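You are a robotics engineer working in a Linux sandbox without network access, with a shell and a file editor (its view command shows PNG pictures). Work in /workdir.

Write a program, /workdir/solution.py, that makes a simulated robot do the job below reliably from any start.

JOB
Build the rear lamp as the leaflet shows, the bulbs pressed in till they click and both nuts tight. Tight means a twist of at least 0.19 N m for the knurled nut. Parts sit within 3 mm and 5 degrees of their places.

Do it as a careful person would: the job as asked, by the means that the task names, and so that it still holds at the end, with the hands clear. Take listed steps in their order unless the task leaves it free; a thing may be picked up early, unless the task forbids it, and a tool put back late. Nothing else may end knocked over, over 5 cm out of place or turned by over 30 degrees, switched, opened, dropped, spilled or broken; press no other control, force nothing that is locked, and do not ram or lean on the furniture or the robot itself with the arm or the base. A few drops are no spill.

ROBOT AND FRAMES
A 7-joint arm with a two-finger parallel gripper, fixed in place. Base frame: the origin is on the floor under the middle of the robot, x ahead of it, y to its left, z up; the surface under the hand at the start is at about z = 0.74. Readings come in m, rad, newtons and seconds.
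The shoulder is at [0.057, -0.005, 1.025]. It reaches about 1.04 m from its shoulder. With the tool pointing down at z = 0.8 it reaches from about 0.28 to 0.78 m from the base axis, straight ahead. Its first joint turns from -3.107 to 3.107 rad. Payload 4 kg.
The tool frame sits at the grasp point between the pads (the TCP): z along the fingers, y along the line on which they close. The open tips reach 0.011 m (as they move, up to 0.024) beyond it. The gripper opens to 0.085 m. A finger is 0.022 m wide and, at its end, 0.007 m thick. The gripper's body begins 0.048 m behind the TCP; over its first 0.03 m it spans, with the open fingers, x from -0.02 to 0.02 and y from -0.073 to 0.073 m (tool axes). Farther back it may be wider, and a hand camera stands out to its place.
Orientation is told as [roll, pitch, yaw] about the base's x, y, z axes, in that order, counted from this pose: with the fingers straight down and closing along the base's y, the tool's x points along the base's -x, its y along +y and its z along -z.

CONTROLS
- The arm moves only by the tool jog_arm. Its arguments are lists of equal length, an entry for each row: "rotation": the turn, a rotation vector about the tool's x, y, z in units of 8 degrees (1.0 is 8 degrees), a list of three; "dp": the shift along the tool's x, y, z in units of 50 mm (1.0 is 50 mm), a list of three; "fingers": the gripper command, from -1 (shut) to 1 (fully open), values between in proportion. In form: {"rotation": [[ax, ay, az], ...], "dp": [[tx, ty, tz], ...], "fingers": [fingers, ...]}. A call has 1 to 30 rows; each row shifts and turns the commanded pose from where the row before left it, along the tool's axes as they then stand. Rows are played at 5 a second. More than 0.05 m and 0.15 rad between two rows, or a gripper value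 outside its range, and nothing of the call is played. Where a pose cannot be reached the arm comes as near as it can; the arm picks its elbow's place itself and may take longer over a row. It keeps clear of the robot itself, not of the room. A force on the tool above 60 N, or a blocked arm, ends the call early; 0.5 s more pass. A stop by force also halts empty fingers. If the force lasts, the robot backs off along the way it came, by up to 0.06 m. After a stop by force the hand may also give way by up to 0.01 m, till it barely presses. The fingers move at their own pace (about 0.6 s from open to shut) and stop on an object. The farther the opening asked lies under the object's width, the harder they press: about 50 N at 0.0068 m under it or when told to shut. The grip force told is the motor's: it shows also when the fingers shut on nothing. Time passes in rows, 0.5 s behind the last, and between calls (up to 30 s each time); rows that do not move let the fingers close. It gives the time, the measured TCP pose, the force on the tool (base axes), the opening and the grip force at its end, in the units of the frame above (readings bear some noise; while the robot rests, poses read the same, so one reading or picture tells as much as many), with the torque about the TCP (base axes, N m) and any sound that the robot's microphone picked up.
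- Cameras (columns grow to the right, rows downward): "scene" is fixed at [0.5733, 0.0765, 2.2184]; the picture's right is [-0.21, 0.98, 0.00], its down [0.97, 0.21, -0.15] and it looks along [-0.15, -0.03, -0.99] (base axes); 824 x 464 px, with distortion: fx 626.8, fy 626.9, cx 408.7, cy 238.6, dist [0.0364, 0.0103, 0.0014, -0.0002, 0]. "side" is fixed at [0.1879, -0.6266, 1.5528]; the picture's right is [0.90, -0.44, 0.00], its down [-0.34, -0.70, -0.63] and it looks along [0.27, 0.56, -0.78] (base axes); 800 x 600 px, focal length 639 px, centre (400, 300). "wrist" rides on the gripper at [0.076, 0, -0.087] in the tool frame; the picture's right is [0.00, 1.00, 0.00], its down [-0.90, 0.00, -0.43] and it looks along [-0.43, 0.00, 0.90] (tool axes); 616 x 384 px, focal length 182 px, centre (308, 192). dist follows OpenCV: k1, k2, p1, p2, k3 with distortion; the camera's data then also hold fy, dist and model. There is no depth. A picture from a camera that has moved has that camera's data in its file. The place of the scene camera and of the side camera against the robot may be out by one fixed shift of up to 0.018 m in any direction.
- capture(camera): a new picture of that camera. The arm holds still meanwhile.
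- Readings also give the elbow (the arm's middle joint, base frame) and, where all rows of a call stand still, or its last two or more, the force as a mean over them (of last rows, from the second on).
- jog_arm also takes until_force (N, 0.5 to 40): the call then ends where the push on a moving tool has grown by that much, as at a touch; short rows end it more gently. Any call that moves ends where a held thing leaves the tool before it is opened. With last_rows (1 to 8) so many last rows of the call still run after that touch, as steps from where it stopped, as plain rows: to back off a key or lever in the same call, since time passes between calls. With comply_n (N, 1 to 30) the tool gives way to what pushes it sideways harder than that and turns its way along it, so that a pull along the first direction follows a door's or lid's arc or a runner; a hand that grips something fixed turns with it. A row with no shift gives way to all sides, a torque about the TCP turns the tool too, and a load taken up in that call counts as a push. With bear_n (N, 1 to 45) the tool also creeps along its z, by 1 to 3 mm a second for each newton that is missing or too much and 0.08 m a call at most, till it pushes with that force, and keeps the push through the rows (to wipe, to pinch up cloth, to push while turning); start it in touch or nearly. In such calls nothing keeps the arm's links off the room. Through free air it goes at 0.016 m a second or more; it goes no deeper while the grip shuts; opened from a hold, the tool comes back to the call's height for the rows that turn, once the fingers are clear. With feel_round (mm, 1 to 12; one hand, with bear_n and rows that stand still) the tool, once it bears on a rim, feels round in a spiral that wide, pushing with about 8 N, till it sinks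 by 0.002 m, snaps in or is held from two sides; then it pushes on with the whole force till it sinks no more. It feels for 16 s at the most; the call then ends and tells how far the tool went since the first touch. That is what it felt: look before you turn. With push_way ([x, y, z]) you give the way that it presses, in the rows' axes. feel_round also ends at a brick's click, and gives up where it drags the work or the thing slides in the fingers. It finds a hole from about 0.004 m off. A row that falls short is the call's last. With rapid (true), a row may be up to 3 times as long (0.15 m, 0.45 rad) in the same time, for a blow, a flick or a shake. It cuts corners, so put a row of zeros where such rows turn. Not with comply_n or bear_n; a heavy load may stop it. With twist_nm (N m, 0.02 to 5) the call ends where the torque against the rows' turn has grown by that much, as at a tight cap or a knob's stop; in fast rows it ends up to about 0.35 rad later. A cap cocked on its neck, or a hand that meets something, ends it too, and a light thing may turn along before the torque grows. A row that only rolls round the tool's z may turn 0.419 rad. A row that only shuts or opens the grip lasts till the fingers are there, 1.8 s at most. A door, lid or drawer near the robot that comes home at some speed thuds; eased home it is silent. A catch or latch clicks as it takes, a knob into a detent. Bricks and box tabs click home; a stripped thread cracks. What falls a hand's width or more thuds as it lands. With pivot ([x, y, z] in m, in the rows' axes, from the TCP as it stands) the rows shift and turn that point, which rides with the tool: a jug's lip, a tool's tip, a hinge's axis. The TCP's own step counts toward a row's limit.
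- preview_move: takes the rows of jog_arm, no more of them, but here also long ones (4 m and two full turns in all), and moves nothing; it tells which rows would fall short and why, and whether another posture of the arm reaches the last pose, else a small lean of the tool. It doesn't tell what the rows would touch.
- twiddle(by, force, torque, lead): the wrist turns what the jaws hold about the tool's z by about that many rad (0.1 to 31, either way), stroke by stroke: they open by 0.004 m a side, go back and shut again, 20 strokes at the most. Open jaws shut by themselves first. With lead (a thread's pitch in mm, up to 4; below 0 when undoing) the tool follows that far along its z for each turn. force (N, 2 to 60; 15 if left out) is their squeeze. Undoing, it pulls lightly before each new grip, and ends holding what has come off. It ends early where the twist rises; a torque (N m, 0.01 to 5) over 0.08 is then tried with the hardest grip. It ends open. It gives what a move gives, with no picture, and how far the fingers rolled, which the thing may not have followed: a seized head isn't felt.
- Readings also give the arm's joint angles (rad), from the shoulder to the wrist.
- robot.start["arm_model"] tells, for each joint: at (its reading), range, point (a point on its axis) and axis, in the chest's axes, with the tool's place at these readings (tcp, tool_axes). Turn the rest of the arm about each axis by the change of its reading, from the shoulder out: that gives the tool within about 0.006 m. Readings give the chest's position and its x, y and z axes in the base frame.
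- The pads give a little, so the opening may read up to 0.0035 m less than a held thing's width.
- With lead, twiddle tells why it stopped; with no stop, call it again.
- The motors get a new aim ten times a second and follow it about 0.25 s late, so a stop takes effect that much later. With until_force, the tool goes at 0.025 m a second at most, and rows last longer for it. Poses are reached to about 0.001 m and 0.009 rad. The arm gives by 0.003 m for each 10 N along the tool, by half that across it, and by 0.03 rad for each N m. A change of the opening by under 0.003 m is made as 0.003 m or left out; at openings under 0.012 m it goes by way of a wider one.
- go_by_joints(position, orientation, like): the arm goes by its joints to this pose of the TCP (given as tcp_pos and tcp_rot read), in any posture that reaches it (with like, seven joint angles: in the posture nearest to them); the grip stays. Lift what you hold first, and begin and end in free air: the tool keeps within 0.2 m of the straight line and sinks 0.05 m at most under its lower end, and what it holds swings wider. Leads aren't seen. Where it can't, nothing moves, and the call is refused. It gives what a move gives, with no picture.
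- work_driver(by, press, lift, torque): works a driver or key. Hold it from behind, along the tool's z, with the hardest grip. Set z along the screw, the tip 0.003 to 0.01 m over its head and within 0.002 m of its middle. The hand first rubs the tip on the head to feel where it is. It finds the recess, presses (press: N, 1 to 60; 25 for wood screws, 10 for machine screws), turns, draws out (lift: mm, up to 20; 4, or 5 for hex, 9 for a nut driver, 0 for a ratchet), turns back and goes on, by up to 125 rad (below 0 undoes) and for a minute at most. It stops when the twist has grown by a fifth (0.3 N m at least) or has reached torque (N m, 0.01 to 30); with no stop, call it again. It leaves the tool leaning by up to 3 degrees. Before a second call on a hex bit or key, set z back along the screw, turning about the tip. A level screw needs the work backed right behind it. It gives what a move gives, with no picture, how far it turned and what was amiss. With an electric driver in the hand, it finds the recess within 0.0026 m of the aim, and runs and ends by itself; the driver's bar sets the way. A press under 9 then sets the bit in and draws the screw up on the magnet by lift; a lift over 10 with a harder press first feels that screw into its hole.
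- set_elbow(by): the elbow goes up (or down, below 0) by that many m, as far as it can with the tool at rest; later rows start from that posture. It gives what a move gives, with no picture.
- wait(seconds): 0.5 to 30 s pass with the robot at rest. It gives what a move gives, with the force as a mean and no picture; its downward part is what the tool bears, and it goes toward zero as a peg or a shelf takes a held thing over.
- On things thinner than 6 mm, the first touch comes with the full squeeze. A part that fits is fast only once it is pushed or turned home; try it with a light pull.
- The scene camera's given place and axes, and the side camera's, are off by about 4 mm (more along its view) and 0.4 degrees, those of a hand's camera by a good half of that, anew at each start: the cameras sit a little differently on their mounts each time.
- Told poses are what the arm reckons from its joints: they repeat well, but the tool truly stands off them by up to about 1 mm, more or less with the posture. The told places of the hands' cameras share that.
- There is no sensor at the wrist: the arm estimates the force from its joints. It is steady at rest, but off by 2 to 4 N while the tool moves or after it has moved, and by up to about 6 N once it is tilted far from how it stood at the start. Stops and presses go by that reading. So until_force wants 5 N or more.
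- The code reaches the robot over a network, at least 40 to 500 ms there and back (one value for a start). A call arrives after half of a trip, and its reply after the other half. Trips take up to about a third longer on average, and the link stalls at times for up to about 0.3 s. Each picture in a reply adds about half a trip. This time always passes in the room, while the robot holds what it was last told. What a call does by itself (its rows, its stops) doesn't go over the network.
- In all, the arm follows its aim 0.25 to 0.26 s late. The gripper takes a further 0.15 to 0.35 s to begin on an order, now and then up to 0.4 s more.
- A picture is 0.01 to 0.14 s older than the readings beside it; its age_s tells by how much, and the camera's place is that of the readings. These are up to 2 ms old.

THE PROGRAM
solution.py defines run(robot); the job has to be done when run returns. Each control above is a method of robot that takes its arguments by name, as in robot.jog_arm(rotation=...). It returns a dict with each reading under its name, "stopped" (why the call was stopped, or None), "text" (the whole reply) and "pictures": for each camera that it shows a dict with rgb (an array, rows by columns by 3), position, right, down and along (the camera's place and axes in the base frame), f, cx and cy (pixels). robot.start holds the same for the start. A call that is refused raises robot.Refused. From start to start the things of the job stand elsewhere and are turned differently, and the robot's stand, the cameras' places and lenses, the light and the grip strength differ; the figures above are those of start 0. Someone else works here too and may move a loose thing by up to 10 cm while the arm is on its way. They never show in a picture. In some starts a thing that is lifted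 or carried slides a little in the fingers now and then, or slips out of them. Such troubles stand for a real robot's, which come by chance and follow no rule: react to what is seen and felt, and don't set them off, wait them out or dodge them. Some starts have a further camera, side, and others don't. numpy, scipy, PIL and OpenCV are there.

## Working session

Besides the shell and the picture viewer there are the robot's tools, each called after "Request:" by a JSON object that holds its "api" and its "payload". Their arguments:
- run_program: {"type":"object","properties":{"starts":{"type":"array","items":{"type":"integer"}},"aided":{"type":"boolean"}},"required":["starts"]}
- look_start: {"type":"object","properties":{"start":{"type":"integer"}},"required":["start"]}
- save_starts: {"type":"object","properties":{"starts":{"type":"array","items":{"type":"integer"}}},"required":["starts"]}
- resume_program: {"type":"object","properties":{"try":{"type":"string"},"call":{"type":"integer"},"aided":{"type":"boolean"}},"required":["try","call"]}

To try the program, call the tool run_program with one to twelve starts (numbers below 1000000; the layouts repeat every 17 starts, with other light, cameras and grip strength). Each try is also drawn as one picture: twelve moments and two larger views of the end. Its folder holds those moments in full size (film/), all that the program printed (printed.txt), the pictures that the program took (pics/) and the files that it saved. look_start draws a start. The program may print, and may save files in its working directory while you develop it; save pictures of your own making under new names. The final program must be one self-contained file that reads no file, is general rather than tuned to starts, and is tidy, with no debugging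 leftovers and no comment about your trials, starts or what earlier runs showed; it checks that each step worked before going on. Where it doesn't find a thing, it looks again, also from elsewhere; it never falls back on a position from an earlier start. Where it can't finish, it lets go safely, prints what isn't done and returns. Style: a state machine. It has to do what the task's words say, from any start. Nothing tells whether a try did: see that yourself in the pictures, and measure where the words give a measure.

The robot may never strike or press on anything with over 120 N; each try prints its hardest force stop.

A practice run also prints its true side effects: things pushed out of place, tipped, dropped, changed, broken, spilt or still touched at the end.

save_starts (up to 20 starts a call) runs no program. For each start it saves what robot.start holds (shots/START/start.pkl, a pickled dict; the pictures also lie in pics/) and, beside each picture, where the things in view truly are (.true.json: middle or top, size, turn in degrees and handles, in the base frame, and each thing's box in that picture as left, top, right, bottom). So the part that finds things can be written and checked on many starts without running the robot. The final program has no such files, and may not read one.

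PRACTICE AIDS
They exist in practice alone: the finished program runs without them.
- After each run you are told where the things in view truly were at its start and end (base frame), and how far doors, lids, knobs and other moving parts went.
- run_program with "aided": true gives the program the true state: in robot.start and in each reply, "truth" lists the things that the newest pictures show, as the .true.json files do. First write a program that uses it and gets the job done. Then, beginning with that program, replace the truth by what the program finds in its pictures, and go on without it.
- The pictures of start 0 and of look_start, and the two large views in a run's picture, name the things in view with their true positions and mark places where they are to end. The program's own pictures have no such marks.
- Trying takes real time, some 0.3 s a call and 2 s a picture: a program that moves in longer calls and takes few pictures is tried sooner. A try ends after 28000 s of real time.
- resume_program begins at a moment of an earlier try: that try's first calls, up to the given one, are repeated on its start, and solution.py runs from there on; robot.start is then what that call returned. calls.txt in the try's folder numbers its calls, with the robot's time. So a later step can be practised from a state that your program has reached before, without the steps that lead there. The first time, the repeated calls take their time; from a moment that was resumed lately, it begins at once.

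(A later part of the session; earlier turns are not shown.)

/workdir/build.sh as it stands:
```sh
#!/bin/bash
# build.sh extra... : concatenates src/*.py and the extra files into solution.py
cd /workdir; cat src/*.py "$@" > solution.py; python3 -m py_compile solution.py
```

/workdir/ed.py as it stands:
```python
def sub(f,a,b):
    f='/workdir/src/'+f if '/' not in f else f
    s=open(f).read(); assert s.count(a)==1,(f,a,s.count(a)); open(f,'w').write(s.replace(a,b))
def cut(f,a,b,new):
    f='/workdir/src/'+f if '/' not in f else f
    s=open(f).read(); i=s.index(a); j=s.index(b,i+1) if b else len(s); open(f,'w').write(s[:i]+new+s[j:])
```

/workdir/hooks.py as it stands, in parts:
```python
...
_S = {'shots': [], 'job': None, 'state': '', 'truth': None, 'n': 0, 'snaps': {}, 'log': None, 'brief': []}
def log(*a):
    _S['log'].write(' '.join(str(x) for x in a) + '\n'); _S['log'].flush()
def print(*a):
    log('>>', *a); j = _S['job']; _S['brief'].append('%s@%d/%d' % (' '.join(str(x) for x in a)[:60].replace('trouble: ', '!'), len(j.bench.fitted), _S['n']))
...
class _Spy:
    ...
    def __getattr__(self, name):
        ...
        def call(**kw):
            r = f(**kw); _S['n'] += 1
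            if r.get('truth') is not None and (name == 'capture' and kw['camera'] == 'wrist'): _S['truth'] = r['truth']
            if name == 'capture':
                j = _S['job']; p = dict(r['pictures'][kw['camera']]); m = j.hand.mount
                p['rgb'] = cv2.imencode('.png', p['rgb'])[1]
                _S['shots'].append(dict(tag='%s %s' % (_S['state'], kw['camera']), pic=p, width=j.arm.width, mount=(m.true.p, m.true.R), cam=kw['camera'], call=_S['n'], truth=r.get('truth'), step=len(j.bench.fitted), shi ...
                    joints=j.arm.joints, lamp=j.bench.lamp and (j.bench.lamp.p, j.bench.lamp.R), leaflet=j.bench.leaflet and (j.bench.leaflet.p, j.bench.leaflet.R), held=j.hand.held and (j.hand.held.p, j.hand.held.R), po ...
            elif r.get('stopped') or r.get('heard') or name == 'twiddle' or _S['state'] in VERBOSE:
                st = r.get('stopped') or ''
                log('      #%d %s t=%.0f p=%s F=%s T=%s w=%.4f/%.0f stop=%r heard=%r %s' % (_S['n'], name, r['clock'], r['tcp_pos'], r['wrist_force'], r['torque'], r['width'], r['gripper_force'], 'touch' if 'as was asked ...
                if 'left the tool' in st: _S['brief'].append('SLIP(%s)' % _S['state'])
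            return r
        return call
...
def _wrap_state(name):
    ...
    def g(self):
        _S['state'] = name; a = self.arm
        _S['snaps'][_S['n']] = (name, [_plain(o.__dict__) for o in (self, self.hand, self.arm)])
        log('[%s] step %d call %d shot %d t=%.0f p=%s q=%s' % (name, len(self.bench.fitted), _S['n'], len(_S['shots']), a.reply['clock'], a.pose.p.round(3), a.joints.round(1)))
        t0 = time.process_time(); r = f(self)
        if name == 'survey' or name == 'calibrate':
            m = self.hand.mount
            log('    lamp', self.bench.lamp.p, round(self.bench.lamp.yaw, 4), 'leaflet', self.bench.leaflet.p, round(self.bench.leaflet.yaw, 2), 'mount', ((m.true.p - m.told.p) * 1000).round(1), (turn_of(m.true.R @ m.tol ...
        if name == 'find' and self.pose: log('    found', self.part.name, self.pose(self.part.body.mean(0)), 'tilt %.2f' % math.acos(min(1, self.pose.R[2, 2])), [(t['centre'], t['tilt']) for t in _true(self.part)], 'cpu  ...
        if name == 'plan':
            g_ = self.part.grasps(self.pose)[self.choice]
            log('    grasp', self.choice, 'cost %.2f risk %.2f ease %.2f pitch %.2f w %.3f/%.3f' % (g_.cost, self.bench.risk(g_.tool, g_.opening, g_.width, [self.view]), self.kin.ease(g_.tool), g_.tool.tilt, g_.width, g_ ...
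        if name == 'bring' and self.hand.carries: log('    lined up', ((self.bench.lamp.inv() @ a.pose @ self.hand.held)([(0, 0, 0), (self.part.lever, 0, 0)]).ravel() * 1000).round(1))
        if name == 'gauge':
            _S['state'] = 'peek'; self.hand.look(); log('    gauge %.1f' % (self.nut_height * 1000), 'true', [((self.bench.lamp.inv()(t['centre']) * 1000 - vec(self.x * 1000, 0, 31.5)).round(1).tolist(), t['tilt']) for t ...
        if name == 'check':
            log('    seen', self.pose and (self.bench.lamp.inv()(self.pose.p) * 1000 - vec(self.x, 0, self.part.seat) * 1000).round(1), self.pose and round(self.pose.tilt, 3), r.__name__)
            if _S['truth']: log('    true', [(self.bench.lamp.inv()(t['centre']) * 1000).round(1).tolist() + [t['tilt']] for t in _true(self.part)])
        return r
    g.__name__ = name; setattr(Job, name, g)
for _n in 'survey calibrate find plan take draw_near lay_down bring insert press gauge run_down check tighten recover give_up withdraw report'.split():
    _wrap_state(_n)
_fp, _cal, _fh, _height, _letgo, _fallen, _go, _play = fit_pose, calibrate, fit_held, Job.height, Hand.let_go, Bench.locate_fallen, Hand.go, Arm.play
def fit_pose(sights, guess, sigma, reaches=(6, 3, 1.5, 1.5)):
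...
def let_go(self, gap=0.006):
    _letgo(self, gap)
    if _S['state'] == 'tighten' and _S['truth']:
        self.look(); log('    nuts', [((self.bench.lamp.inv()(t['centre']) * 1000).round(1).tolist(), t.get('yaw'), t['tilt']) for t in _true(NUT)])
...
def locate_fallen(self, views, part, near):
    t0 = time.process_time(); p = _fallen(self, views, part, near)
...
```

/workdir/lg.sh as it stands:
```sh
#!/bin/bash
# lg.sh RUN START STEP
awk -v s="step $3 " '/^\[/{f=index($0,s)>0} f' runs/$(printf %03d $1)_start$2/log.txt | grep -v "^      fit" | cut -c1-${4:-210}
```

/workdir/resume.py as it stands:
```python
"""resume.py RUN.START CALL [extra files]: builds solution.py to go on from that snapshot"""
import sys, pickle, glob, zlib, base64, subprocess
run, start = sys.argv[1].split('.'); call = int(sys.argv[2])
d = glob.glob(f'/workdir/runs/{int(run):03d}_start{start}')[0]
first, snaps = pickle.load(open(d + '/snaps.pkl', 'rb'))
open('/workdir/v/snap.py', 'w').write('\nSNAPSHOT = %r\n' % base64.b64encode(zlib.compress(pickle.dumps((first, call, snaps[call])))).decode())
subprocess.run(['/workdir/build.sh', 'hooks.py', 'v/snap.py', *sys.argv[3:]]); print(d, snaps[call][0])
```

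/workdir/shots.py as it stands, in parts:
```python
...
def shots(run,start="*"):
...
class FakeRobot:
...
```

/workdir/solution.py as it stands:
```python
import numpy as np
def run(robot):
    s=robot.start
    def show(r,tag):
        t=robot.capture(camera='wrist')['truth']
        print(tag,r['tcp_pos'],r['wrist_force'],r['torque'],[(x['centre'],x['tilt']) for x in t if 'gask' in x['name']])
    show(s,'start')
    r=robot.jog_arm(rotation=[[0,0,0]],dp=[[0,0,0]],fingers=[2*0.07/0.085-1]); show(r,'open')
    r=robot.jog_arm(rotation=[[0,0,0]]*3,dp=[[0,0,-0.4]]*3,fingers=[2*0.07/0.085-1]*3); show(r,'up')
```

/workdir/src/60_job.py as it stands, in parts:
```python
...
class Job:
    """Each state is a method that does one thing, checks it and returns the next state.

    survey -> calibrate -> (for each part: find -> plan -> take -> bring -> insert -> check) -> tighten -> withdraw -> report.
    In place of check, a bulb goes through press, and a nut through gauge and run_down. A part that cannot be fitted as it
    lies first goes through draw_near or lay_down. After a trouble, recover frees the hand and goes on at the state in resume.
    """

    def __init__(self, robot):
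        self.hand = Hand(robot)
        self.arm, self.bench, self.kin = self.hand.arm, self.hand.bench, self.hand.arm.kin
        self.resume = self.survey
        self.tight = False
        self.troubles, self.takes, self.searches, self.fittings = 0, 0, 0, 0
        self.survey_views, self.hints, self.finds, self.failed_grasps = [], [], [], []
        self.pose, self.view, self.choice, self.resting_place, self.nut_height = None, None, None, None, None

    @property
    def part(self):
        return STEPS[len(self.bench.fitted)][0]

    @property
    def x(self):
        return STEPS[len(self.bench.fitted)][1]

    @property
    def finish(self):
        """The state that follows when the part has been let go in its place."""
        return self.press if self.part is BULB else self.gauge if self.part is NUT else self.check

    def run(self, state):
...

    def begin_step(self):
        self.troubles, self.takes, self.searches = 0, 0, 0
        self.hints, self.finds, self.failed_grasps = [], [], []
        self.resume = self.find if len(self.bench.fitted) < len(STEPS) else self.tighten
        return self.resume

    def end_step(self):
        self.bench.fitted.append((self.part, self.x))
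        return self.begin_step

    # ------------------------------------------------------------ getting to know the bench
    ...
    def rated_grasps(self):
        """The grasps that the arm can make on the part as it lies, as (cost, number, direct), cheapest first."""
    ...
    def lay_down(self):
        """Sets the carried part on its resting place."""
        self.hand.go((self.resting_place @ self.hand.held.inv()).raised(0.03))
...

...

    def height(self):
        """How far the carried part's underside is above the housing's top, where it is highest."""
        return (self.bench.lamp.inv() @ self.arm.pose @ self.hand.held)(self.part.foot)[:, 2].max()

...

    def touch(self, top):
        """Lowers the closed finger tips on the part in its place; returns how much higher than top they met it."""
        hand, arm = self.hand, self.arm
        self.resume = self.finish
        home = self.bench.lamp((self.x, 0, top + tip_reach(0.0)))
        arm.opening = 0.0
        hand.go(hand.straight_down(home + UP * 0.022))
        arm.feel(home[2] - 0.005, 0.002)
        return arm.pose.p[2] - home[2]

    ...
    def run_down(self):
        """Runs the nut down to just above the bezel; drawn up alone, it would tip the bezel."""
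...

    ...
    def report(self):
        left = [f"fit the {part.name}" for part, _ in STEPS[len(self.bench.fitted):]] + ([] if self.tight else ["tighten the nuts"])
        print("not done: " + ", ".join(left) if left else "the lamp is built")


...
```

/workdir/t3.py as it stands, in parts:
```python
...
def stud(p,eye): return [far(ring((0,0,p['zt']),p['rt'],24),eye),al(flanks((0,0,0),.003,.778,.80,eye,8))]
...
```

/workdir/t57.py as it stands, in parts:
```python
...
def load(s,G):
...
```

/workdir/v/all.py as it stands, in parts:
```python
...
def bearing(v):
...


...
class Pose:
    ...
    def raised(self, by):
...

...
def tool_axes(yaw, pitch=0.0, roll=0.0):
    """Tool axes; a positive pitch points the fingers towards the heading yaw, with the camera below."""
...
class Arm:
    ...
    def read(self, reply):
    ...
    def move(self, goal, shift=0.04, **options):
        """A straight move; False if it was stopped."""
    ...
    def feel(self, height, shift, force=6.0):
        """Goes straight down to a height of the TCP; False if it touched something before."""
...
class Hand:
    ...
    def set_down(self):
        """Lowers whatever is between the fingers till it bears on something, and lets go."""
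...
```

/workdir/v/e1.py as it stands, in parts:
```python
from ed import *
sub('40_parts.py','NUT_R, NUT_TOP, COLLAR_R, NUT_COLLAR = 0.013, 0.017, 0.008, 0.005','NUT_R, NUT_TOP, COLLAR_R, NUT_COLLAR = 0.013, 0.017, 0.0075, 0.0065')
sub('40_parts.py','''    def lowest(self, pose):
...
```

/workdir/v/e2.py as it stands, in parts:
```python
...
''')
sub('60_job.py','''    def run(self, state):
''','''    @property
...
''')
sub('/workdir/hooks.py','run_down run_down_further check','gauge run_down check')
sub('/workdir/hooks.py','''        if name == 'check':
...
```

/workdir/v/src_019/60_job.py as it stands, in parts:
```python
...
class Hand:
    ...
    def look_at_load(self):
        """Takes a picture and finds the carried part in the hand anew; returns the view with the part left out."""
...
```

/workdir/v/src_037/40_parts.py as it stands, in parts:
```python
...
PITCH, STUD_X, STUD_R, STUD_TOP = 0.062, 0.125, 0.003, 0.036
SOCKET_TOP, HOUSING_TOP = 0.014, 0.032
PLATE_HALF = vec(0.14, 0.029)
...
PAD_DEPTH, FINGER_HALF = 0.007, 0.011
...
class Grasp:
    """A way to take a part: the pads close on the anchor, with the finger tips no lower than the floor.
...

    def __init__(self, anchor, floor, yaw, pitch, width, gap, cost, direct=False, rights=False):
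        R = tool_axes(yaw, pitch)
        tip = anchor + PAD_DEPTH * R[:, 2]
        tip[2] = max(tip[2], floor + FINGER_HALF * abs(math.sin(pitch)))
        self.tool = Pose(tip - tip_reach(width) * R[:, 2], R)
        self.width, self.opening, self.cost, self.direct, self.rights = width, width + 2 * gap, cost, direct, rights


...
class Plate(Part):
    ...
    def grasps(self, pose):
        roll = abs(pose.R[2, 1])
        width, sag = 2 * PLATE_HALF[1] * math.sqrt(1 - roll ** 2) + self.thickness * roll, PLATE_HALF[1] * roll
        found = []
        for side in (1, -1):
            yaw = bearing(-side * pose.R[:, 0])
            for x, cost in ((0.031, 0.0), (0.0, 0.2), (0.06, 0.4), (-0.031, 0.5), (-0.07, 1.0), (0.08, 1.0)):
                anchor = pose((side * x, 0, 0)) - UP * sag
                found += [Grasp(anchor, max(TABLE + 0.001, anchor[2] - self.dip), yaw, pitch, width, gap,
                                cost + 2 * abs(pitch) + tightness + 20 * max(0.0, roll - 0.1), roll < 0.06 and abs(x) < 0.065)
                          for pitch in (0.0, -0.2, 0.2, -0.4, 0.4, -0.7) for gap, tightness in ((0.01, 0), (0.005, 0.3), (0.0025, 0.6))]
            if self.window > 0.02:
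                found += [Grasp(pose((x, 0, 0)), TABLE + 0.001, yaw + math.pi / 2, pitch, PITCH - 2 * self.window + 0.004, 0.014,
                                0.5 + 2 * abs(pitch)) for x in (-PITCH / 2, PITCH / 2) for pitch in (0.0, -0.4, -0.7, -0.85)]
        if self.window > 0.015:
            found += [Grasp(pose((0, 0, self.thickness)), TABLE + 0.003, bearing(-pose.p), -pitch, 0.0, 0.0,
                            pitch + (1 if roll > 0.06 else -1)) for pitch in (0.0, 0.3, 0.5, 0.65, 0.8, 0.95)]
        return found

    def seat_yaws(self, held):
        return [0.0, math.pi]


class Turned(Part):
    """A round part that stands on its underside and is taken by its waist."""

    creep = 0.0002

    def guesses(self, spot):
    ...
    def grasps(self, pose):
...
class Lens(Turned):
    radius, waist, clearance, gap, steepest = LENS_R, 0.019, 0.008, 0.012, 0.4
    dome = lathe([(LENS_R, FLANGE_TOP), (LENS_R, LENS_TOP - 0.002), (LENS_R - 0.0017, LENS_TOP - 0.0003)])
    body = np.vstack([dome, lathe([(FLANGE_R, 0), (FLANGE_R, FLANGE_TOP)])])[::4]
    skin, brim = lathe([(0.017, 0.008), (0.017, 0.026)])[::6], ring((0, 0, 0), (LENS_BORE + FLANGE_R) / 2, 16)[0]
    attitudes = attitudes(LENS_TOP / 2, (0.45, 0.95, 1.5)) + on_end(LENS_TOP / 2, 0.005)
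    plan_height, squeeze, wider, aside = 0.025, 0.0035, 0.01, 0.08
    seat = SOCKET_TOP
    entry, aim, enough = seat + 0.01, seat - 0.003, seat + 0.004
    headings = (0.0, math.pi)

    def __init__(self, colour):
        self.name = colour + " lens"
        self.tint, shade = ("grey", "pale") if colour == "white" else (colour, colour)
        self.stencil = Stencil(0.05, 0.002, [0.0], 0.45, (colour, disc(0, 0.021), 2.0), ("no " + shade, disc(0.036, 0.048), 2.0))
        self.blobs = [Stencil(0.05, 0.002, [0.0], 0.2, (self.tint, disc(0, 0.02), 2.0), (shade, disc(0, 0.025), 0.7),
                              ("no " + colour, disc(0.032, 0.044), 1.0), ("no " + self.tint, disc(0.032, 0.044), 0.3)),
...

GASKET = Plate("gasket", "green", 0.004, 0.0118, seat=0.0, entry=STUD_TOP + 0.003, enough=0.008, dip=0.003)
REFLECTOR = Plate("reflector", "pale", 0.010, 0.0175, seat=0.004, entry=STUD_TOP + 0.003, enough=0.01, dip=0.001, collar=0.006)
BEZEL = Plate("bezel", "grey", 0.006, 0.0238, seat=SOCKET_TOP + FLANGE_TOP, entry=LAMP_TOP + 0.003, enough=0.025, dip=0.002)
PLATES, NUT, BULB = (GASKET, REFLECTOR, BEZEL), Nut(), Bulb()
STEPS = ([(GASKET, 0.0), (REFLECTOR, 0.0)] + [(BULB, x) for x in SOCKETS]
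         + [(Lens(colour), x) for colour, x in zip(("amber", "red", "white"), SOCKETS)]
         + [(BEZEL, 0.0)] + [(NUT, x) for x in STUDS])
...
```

```bash
cd /workdir; python - <<'E'
from ed import *
sub('40_parts.py','entry, aim, enough = seat + 0.01, seat - 0.003, seat + 0.004','entry, aim, enough = seat + 0.01, seat + 0.0015, seat + 0.004')
sub('40_parts.py','entry=STUD_TOP + 0.003, enough=0.008, dip=0.003','entry=STUD_TOP + 0.003, enough=0.02, dip=0.003')
sub('40_parts.py','entry=STUD_TOP + 0.003, enough=0.01, dip=0.001','entry=STUD_TOP + 0.003, enough=0.02, dip=0.001')
sub('40_parts.py','''direct=False, rights=False):
        R = tool_axes(yaw, pitch)''','''direct=False, rights=False, roll=0.0):
        R = tool_axes(yaw, pitch, roll)''')
sub('40_parts.py','''        if self.window > 0.015:
            found += [Grasp(pose((0, 0, self.thickness)), TABLE + 0.003, bearing(-pose.p), -pitch, 0.0, 0.0,
                            pitch + (1 if roll > 0.06 else -1)) for pitch in (0.0, 0.3, 0.5, 0.65, 0.8, 0.95)]
        return found
''','''        if self.window > 0.015:
            found += [Grasp(pose((0, 0, self.thickness)), TABLE + 0.003, bearing(-pose.p), -pitch, 0.0, 0.0,
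                            pitch + (1 if roll > 0.06 else -1)) for pitch in (0.0, 0.3, 0.5, 0.65, 0.8, 0.95)]
        return found + self.leaning_grasps(pose)

    def leaning_grasps(self, pose):
        """Grasps that lean sideways with a plate that is propped up on something."""
        cost = 3.0 if abs(pose.R[2, 1]) > 0.06 else math.inf
        return [Grasp(pose((side * x, 0, PAD_DEPTH - self.dip)), TABLE, bearing(-side * pose.R[:, 1]) - math.pi / 2, pitch,
                      2 * PLATE_HALF[1], gap, cost + 10 * abs(x - 0.03) + 2 * abs(pitch) - 60 * gap, abs(x) < 0.065,
                      roll=math.asin(-side * pose.R[2, 1]))
                for side in (1, -1) for x in (0.031, 0.0, 0.06, -0.031, -0.07, 0.08)
                for pitch in (0.0, -0.3, 0.3, -0.6) for gap in (0.008, 0.003)]
''')
sub('60_job.py','''        self.survey_views, self.hints, self.finds, self.failed_grasps = [], [], [], []
        self.pose, self.view, self.choice, self.resting_place, self.nut_height = None, None, None, None, None

    @property
    def part(self):
        return STEPS[len(self.bench.fitted)][0]

    @property
    def x(self):
        return STEPS[len(self.bench.fitted)][1]
''','''        self.survey_views, self.hints, self.finds, self.failed_grasps = [], [], [], []
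        self.pose, self.view, self.choice, self.resting_place, self.lined_up, self.nut_height = [None] * 6
        self.to_check_again = [step for step in STEPS if isinstance(step[0], Lens)][:-1]

    @property
    def steps_left(self):
        return [step for step in STEPS if step not in self.bench.fitted]

    @property
    def part(self):
        return self.steps_left[0][0]

    @property
    def x(self):
        return self.steps_left[0][1]
''')
sub('60_job.py','''    def begin_step(self):
        self.troubles, self.takes, self.searches = 0, 0, 0
        self.hints, self.finds, self.failed_grasps = [], [], []
        self.resume = self.find if len(self.bench.fitted) < len(STEPS) else self.tighten
        return self.resume
''','''    def begin_step(self):
        """Turns to the next part; the lenses lie loose, so the first ones are checked again before the bezel goes on."""
        self.troubles, self.takes, self.searches = 0, 0, 0
        self.hints, self.finds, self.failed_grasps = [], [], []
        self.resume = self.find if self.steps_left else self.tighten
        if self.steps_left and self.part is BEZEL and self.to_check_again:
            self.bench.fitted.remove(self.to_check_again.pop())
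            self.resume, self.hints = self.check, [self.bench.lamp((self.x, 0, 0))]
        return self.resume
''')
cut('60_job.py','    def height(self):','    def touch(self, top):','''    def heights(self):
        """How far the ends of the carried part's underside are above the housing's top."""
        return (self.bench.lamp.inv() @ self.arm.pose @ self.hand.held)(self.part.foot)[:, 2]

    def insert(self):
        """Lowers the part by feel, and lets it go if it gets deep enough."""
        hand, arm, part = self.hand, self.arm, self.part
        self.lined_up = arm.aim @ hand.held
        offset = arm.aim.p[2] - self.heights().max()
        if arm.feel(offset + max(part.aim, part.entry - 0.01), 0.001) and part.aim < part.entry - 0.01:
            arm.feel(offset + part.aim, 0.003 if part.entry - part.aim > 0.02 else 0.001)
        if part is BULB and part.enough < self.heights().max() < SOCKET_TOP - 0.002:
            arm.feel(offset + part.aim, 0.001)
        if part in PLATES:
            hand.look_at_load()
        if self.heights().max() > part.enough:
            return self.draw_out
        hand.let_go()
        return self.finish

    def draw_out(self):
        """Lifts the part off for another go; it is levelled first, since a tilted plate jams on a stud."""
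        hand, arm, part = self.hand, self.arm, self.part
        for _ in range(3):
            arm.move(self.lined_up.raised(self.heights().max() - part.entry) @ hand.held.inv(), 0.003)
            arm.move(self.lined_up @ hand.held.inv(), 0.005)
            if part in PLATES:
                hand.look_at_load()
            if self.heights().min() > part.entry - 0.006:
                return self.bring
        hand.set_down()
        return self.finish

''')
sub('60_job.py','for part, _ in STEPS[len(self.bench.fitted):]]','for part, _ in self.steps_left]')
sub('60_job.py','''    first goes through draw_near or lay_down.''','''    first goes through draw_near or lay_down.''') if False else None
sub('60_job.py','''    In place of check, a bulb goes through press, and a nut through gauge and run_down. A part that cannot be fitted as it
    lies first goes through draw_near or lay_down. After a trouble, recover frees the hand and goes on at the state in resume.
''','''    In place of check, a bulb goes through press, and a nut through gauge and run_down. A part that cannot be fitted as it
    lies first goes through draw_near or lay_down, and one that does not go on through draw_out. After a trouble, recover
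    frees the hand and goes on at the state in resume.
''')
s=open('hooks.py').read()
s=s.replace("Job.height,","Job.heights,").replace("""def height(self):
    h = _height(self); log('      height %.1f (enough %.1f)' % (h * 1000, self.part.enough * 1000)); return h
Job.height = height""","""def height(self):
    h = _height(self); log('      height %.1f (enough %.1f) low %.1f' % (h.max() * 1000, self.part.enough * 1000, h.min() * 1000)); return h
Job.heights = height""").replace("bring insert press","bring insert draw_out press")
s=s.replace("""        if name == 'check':
            log('    seen', self.pose and""","""        if name == 'check':
            log('    seen', self.part.name, self.pose and""")
s=s.replace("if 'left the tool' in st: _S['brief'].append('SLIP(%s)' % _S['state'])","if 'left the tool' in st: _S['brief'].append('SLIP(%s)' % _S['state'])\n                if 'thud' in str(r.get('heard')): _S['brief'].append('THUD(%s)' % _S['state'])")
open('hooks.py','w').write(s)
E
cat > t69.py <<'E'
from shots import *
V=shots(37,1012); v=V[28]
R=FakeRobot(); first,snaps=pickle.load(open('runs/037_start1012/snaps.pkl','rb')); R.start=first
j=Job(R); j.bench.lamp=v.lamp; j.bench.leaflet=v.leaflet; j.view=v
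j.pose=j.bench.locate_fallen([V[28],V[29]],GASKET,vec(0.42,-0.083,0.75)); print(j.pose.p,j.pose.R)
G=GASKET.grasps(j.pose)
for c,n,d in j.rated_grasps()[:8]:
    g=G[n]; print(round(c,2),n,len(G),d,round(g.cost,2),round(g.opening,3),(j.pose.inv()@g.tool).p,(j.pose.inv()@g.tool).R[:,1])
E
python t69.py
```

```text
[ 0.4517 -0.0431  0.7734] [[ 0.3182 -0.8503 -0.4193]
 [ 0.9373  0.3484  0.0049]
 [ 0.1419 -0.3946  0.9078]]
4.48 236 312 True 3.42 0.074 [ 0.0653 -0.      0.0148] [-0. -1. -0.]
4.59 220 312 True 3.13 0.074 [0.0363 0.     0.0148] [-0. -1. -0.]
5.39 237 312 True 3.72 0.064 [ 0.0653 -0.      0.0148] [-0. -1. -0.]
5.64 221 312 True 3.43 0.064 [0.0363 0.     0.0148] [-0. -1. -0.]
5.8 244 312 True 3.73 0.074 [-0.0257  0.      0.0148] [-0. -1. -0.]
6.6 246 312 True 4.33 0.074 [-0.0362  0.      0.0149] [-0. -1. -0.]
7.3 245 312 True 4.03 0.064 [-0.0257  0.      0.0148] [-0. -1. -0.]
7.99 260 312 False 3.62 0.074 [ 0.0853 -0.      0.0148] [-0. -1. -0.]
```

```bash
cd /workdir; cat > v/stop_after.py <<'E'

_end = Job.end_step
def end_step(self):
    _end(self); log('END STEP')
    return self.begin_step if len(self.bench.fitted) < STOP_AT else None
Job.end_step = end_step
E
echo "STOP_AT = 1" > v/s1.py; python resume.py 37.1012 100 v/stop_after.py v/s1.py
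```

```text
/workdir/runs/037_start1012 find
```

Request:
{"api": "resume_program", "payload": {"try": "037_start1012", "call": 100, "aided": true}}

```text
start 1012: the program ran to its end; ended at 250 s after 54 calls; force stops 0; side effects: none; picture: runs/042_start1012/film.png
truly, at the start (base frame, m): lamp gasket middle [0.565, 0.164, 0.755], turned -13.0 degrees; lamp reflector middle [0.48, 0.27, 0.762], turned 0.0 degrees; amber lens middle [0.556, -0.438, 0.756], turned 45.0 degrees; red lens middle [0.573, -0.256, 0.756], turned 145.0 degrees; white lens middle [0.406, -0.466, 0.756], turned 104.0 degrees; lamp bezel middle [0.498, 0.367, 0.757], turned 8.0 degrees; lamp bulb middle [0.353, -0.174, 0.749], turned -24.0 degrees; lamp bulb middle [0.6, -0.104, 0.749], turned -2.0 degrees; lamp bulb middle [0.4, -0.151, 0.749], turned -3.0 degrees; knurled nut middle [0.393, -0.226, 0.748], turned -42.0 degrees; knurled nut middle [0.36, -0.305, 0.748], turned 138.0 degrees
truly, at the end (base frame, m): lamp gasket middle [0.489, -0.051, 0.774], turned 90.0 degrees; lamp reflector middle [0.48, 0.27, 0.762], turned 0.0 degrees; amber lens middle [0.556, -0.438, 0.756], turned 45.0 degrees; white lens middle [0.406, -0.466, 0.756], turned 104.0 degrees; lamp bezel middle [0.498, 0.367, 0.757], turned 8.0 degrees; lamp bulb middle [0.353, -0.174, 0.749], turned -24.0 degrees; lamp bulb middle [0.6, -0.104, 0.749], turned -2.0 degrees; lamp bulb middle [0.422, -0.163, 0.749], turned -169.0 degrees; knurled nut middle [0.393, -0.226, 0.748], turned -42.0 degrees; knurled nut middle [0.36, -0.305, 0.748], turned 138.0 degrees; leaflet middle [0.833, -0.139, 0.873], turned -85.0 degrees
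slid@0
```

```bash
cd /workdir; ./lg.sh 42 1012 0 240
```

```text
[find] step 0 call 100 shot 0 t=174 p=[ 0.422 -0.134  0.916] q=[ 0.1  0.4  0.6  1.9 -0.3  0.9  0.5]
      fallen near [ 0.4237 -0.0833  0.9512] -> [ 0.4508 -0.043   0.7751] [-0.4208  0.0041  0.9071] [([0.451, -0.042, 0.775], 24)] cpu 9.8
    found gasket [ 0.4508 -0.043   0.7751] tilt 0.43 [([0.451, -0.042, 0.775], 24)] cpu 10.6
[plan] step 0 call 106 shot 2 t=180 p=[ 0.406 -0.172  0.849] q=[-0.   0.5  0.6  2.  -0.4  0.7  0.6]
    grasp 236 cost 3.42 risk 0.76 ease 0.71 pitch 0.50 w 0.058/0.074 rest None plates 0 cpu 1.2
[take] step 0 call 106 shot 2 t=180 p=[ 0.406 -0.172  0.849] q=[-0.   0.5  0.6  2.  -0.4  0.7  0.6]
[bring] step 0 call 116 shot 4 t=206 p=[0.465 0.018 0.827] q=[0.9 0.6 0.7 2.1 0.3 0.4 0.5]
      held [-52.5   0.   40.2] now [ 0.1 -0.5 -0.3] 0.4  TRUE [-1.3 -0.4  1.6] 1
      held [-52.5   0.   40.2] now [-0.  -0.6 -0.2] 0.3 SLID TRUE [-1.4 -0.1  1.4] 1
    lined up [  -1.2    0.1   38.7 -126.2   -0.4   38.2]
[insert] step 0 call 128 shot 6 t=223 p=[ 0.49  -0.118  0.825] q=[-0.1  0.9  0.8  1.7 -0.9  1.4 -0.4]
      height 39.1 (enough 20.0) low 38.2
      #129 jog_arm t=225 p=[0.4899, -0.1169, 0.8235] F=[-0.4, 1.9, 1.7] T=[-0.09, 0.0, -0.04] w=0.0579/44 stop='touch' heard=None 
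      held [-52.5   0.   40.2] now [-0.2 -0.7 -0.3] 0.6  TRUE [-1.2  0.1  1.1] 1
      height 37.1 (enough 20.0) low 36.5
[draw_out] step 0 call 131 shot 7 t=226 p=[ 0.49  -0.117  0.824] q=[-0.1  0.9  0.8  1.7 -0.9  1.4 -0.3]
      height 37.1 (enough 20.0) low 36.5
      held [-52.5   0.   40.2] now [-0.2 -0.5 -0.3] 0.4  TRUE [-0.6 -0.4  1.1] 1
      height 38.8 (enough 20.0) low 37.9
[bring] step 0 call 135 shot 8 t=228 p=[ 0.491 -0.118  0.825] q=[-0.1  0.9  0.8  1.7 -0.9  1.4 -0.4]
      held [-52.5   0.   40.2] now [ 0.1 -0.7 -0.1] 0.5  TRUE [-1.1  0.2  0.9] 1
      held [-52.5   0.   40.2] now [-0.1 -0.7 -0.2] 0.1  TRUE [-1.5 -0.2  0.6] 1
    lined up [   0.6    0.8   39.  -124.4    0.8   39. ]
[insert] step 0 call 146 shot 10 t=240 p=[ 0.49  -0.116  0.826] q=[-0.1  0.9  0.8  1.7 -0.9  1.4 -0.4]
      height 39.0 (enough 20.0) low 39.0
      #148 jog_arm t=245 p=[0.4896, -0.116, 0.7948] F=[0.0, 3.0, 1.4] T=[-0.37, 0.03, 0.27] w=0.0579/44 stop='touch' heard=None 
      held [-52.5   0.   40.2] now [-0.2 -0.7 -0.1] 0.3  TRUE [-1.1  0.2  1.2] 1
      height 8.5 (enough 20.0) low 7.7
[check] step 0 call 152 shot 11 t=249 p=[ 0.49  -0.116  0.855] q=[-0.1  0.8  0.8  1.6 -0.9  1.4 -0.4]
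    seen gasket [-1.1  0.6  1.4] 0.006 end_step
    true [[0.8, 1.4, 2.1, 0]]
END STEP
```

```bash
cd /workdir; echo "STOP_AT = 1; GASKET.enough = 0.008" > v/s1.py; python resume.py 37.1012 80 v/stop_after.py v/s1.py
```

```text
/workdir/runs/037_start1012 insert
```

Request:
{"api": "resume_program", "payload": {"try": "037_start1012", "call": 80, "aided": true}}

```text
start 1012: the program ran to its end; ended at 601 s after 393 calls; force stops 0; side effects: none; picture: runs/043_start1012/film.png
truly, at the start (base frame, m): lamp gasket middle [0.565, 0.164, 0.755], turned -13.0 degrees; lamp reflector middle [0.48, 0.27, 0.762], turned 0.0 degrees; amber lens middle [0.556, -0.438, 0.756], turned 45.0 degrees; red lens middle [0.573, -0.256, 0.756], turned 145.0 degrees; white lens middle [0.406, -0.466, 0.756], turned 104.0 degrees; lamp bezel middle [0.498, 0.367, 0.757], turned 8.0 degrees; lamp bulb middle [0.353, -0.174, 0.749], turned -24.0 degrees; lamp bulb middle [0.6, -0.104, 0.749], turned -2.0 degrees; lamp bulb middle [0.4, -0.151, 0.749], turned -3.0 degrees; knurled nut middle [0.393, -0.226, 0.748], turned -42.0 degrees; knurled nut middle [0.36, -0.305, 0.748], turned 138.0 degrees
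truly, at the end (base frame, m): lamp gasket middle [0.49, -0.051, 0.774], turned 90.0 degrees; lamp reflector middle [0.48, 0.27, 0.762], turned 0.0 degrees; amber lens middle [0.556, -0.438, 0.756], turned 45.0 degrees; red lens middle [0.573, -0.256, 0.756], turned 145.0 degrees; white lens middle [0.406, -0.466, 0.756], turned 104.0 degrees; lamp bezel middle [0.498, 0.367, 0.757], turned 8.0 degrees; lamp bulb middle [0.353, -0.174, 0.749], turned -24.0 degrees; lamp bulb middle [0.6, -0.104, 0.749], turned -2.0 degrees; lamp bulb middle [0.421, -0.176, 0.749], turned 15.0 degrees; knurled nut middle [0.393, -0.226, 0.748], turned -42.0 degrees; knurled nut middle [0.36, -0.305, 0.748], turned 138.0 degrees; leaflet middle [0.833, -0.139, 0.873], turned -85.0 degrees
slid@0; slid@0; slid@0; unseen@0; SLIP(bring); !the part left the fingers@0/98; !the gasket is not in its place@0/108; slid@0; slid@0; slid@0; slid@0; !the gasket does not go on from this hold@0/373
```

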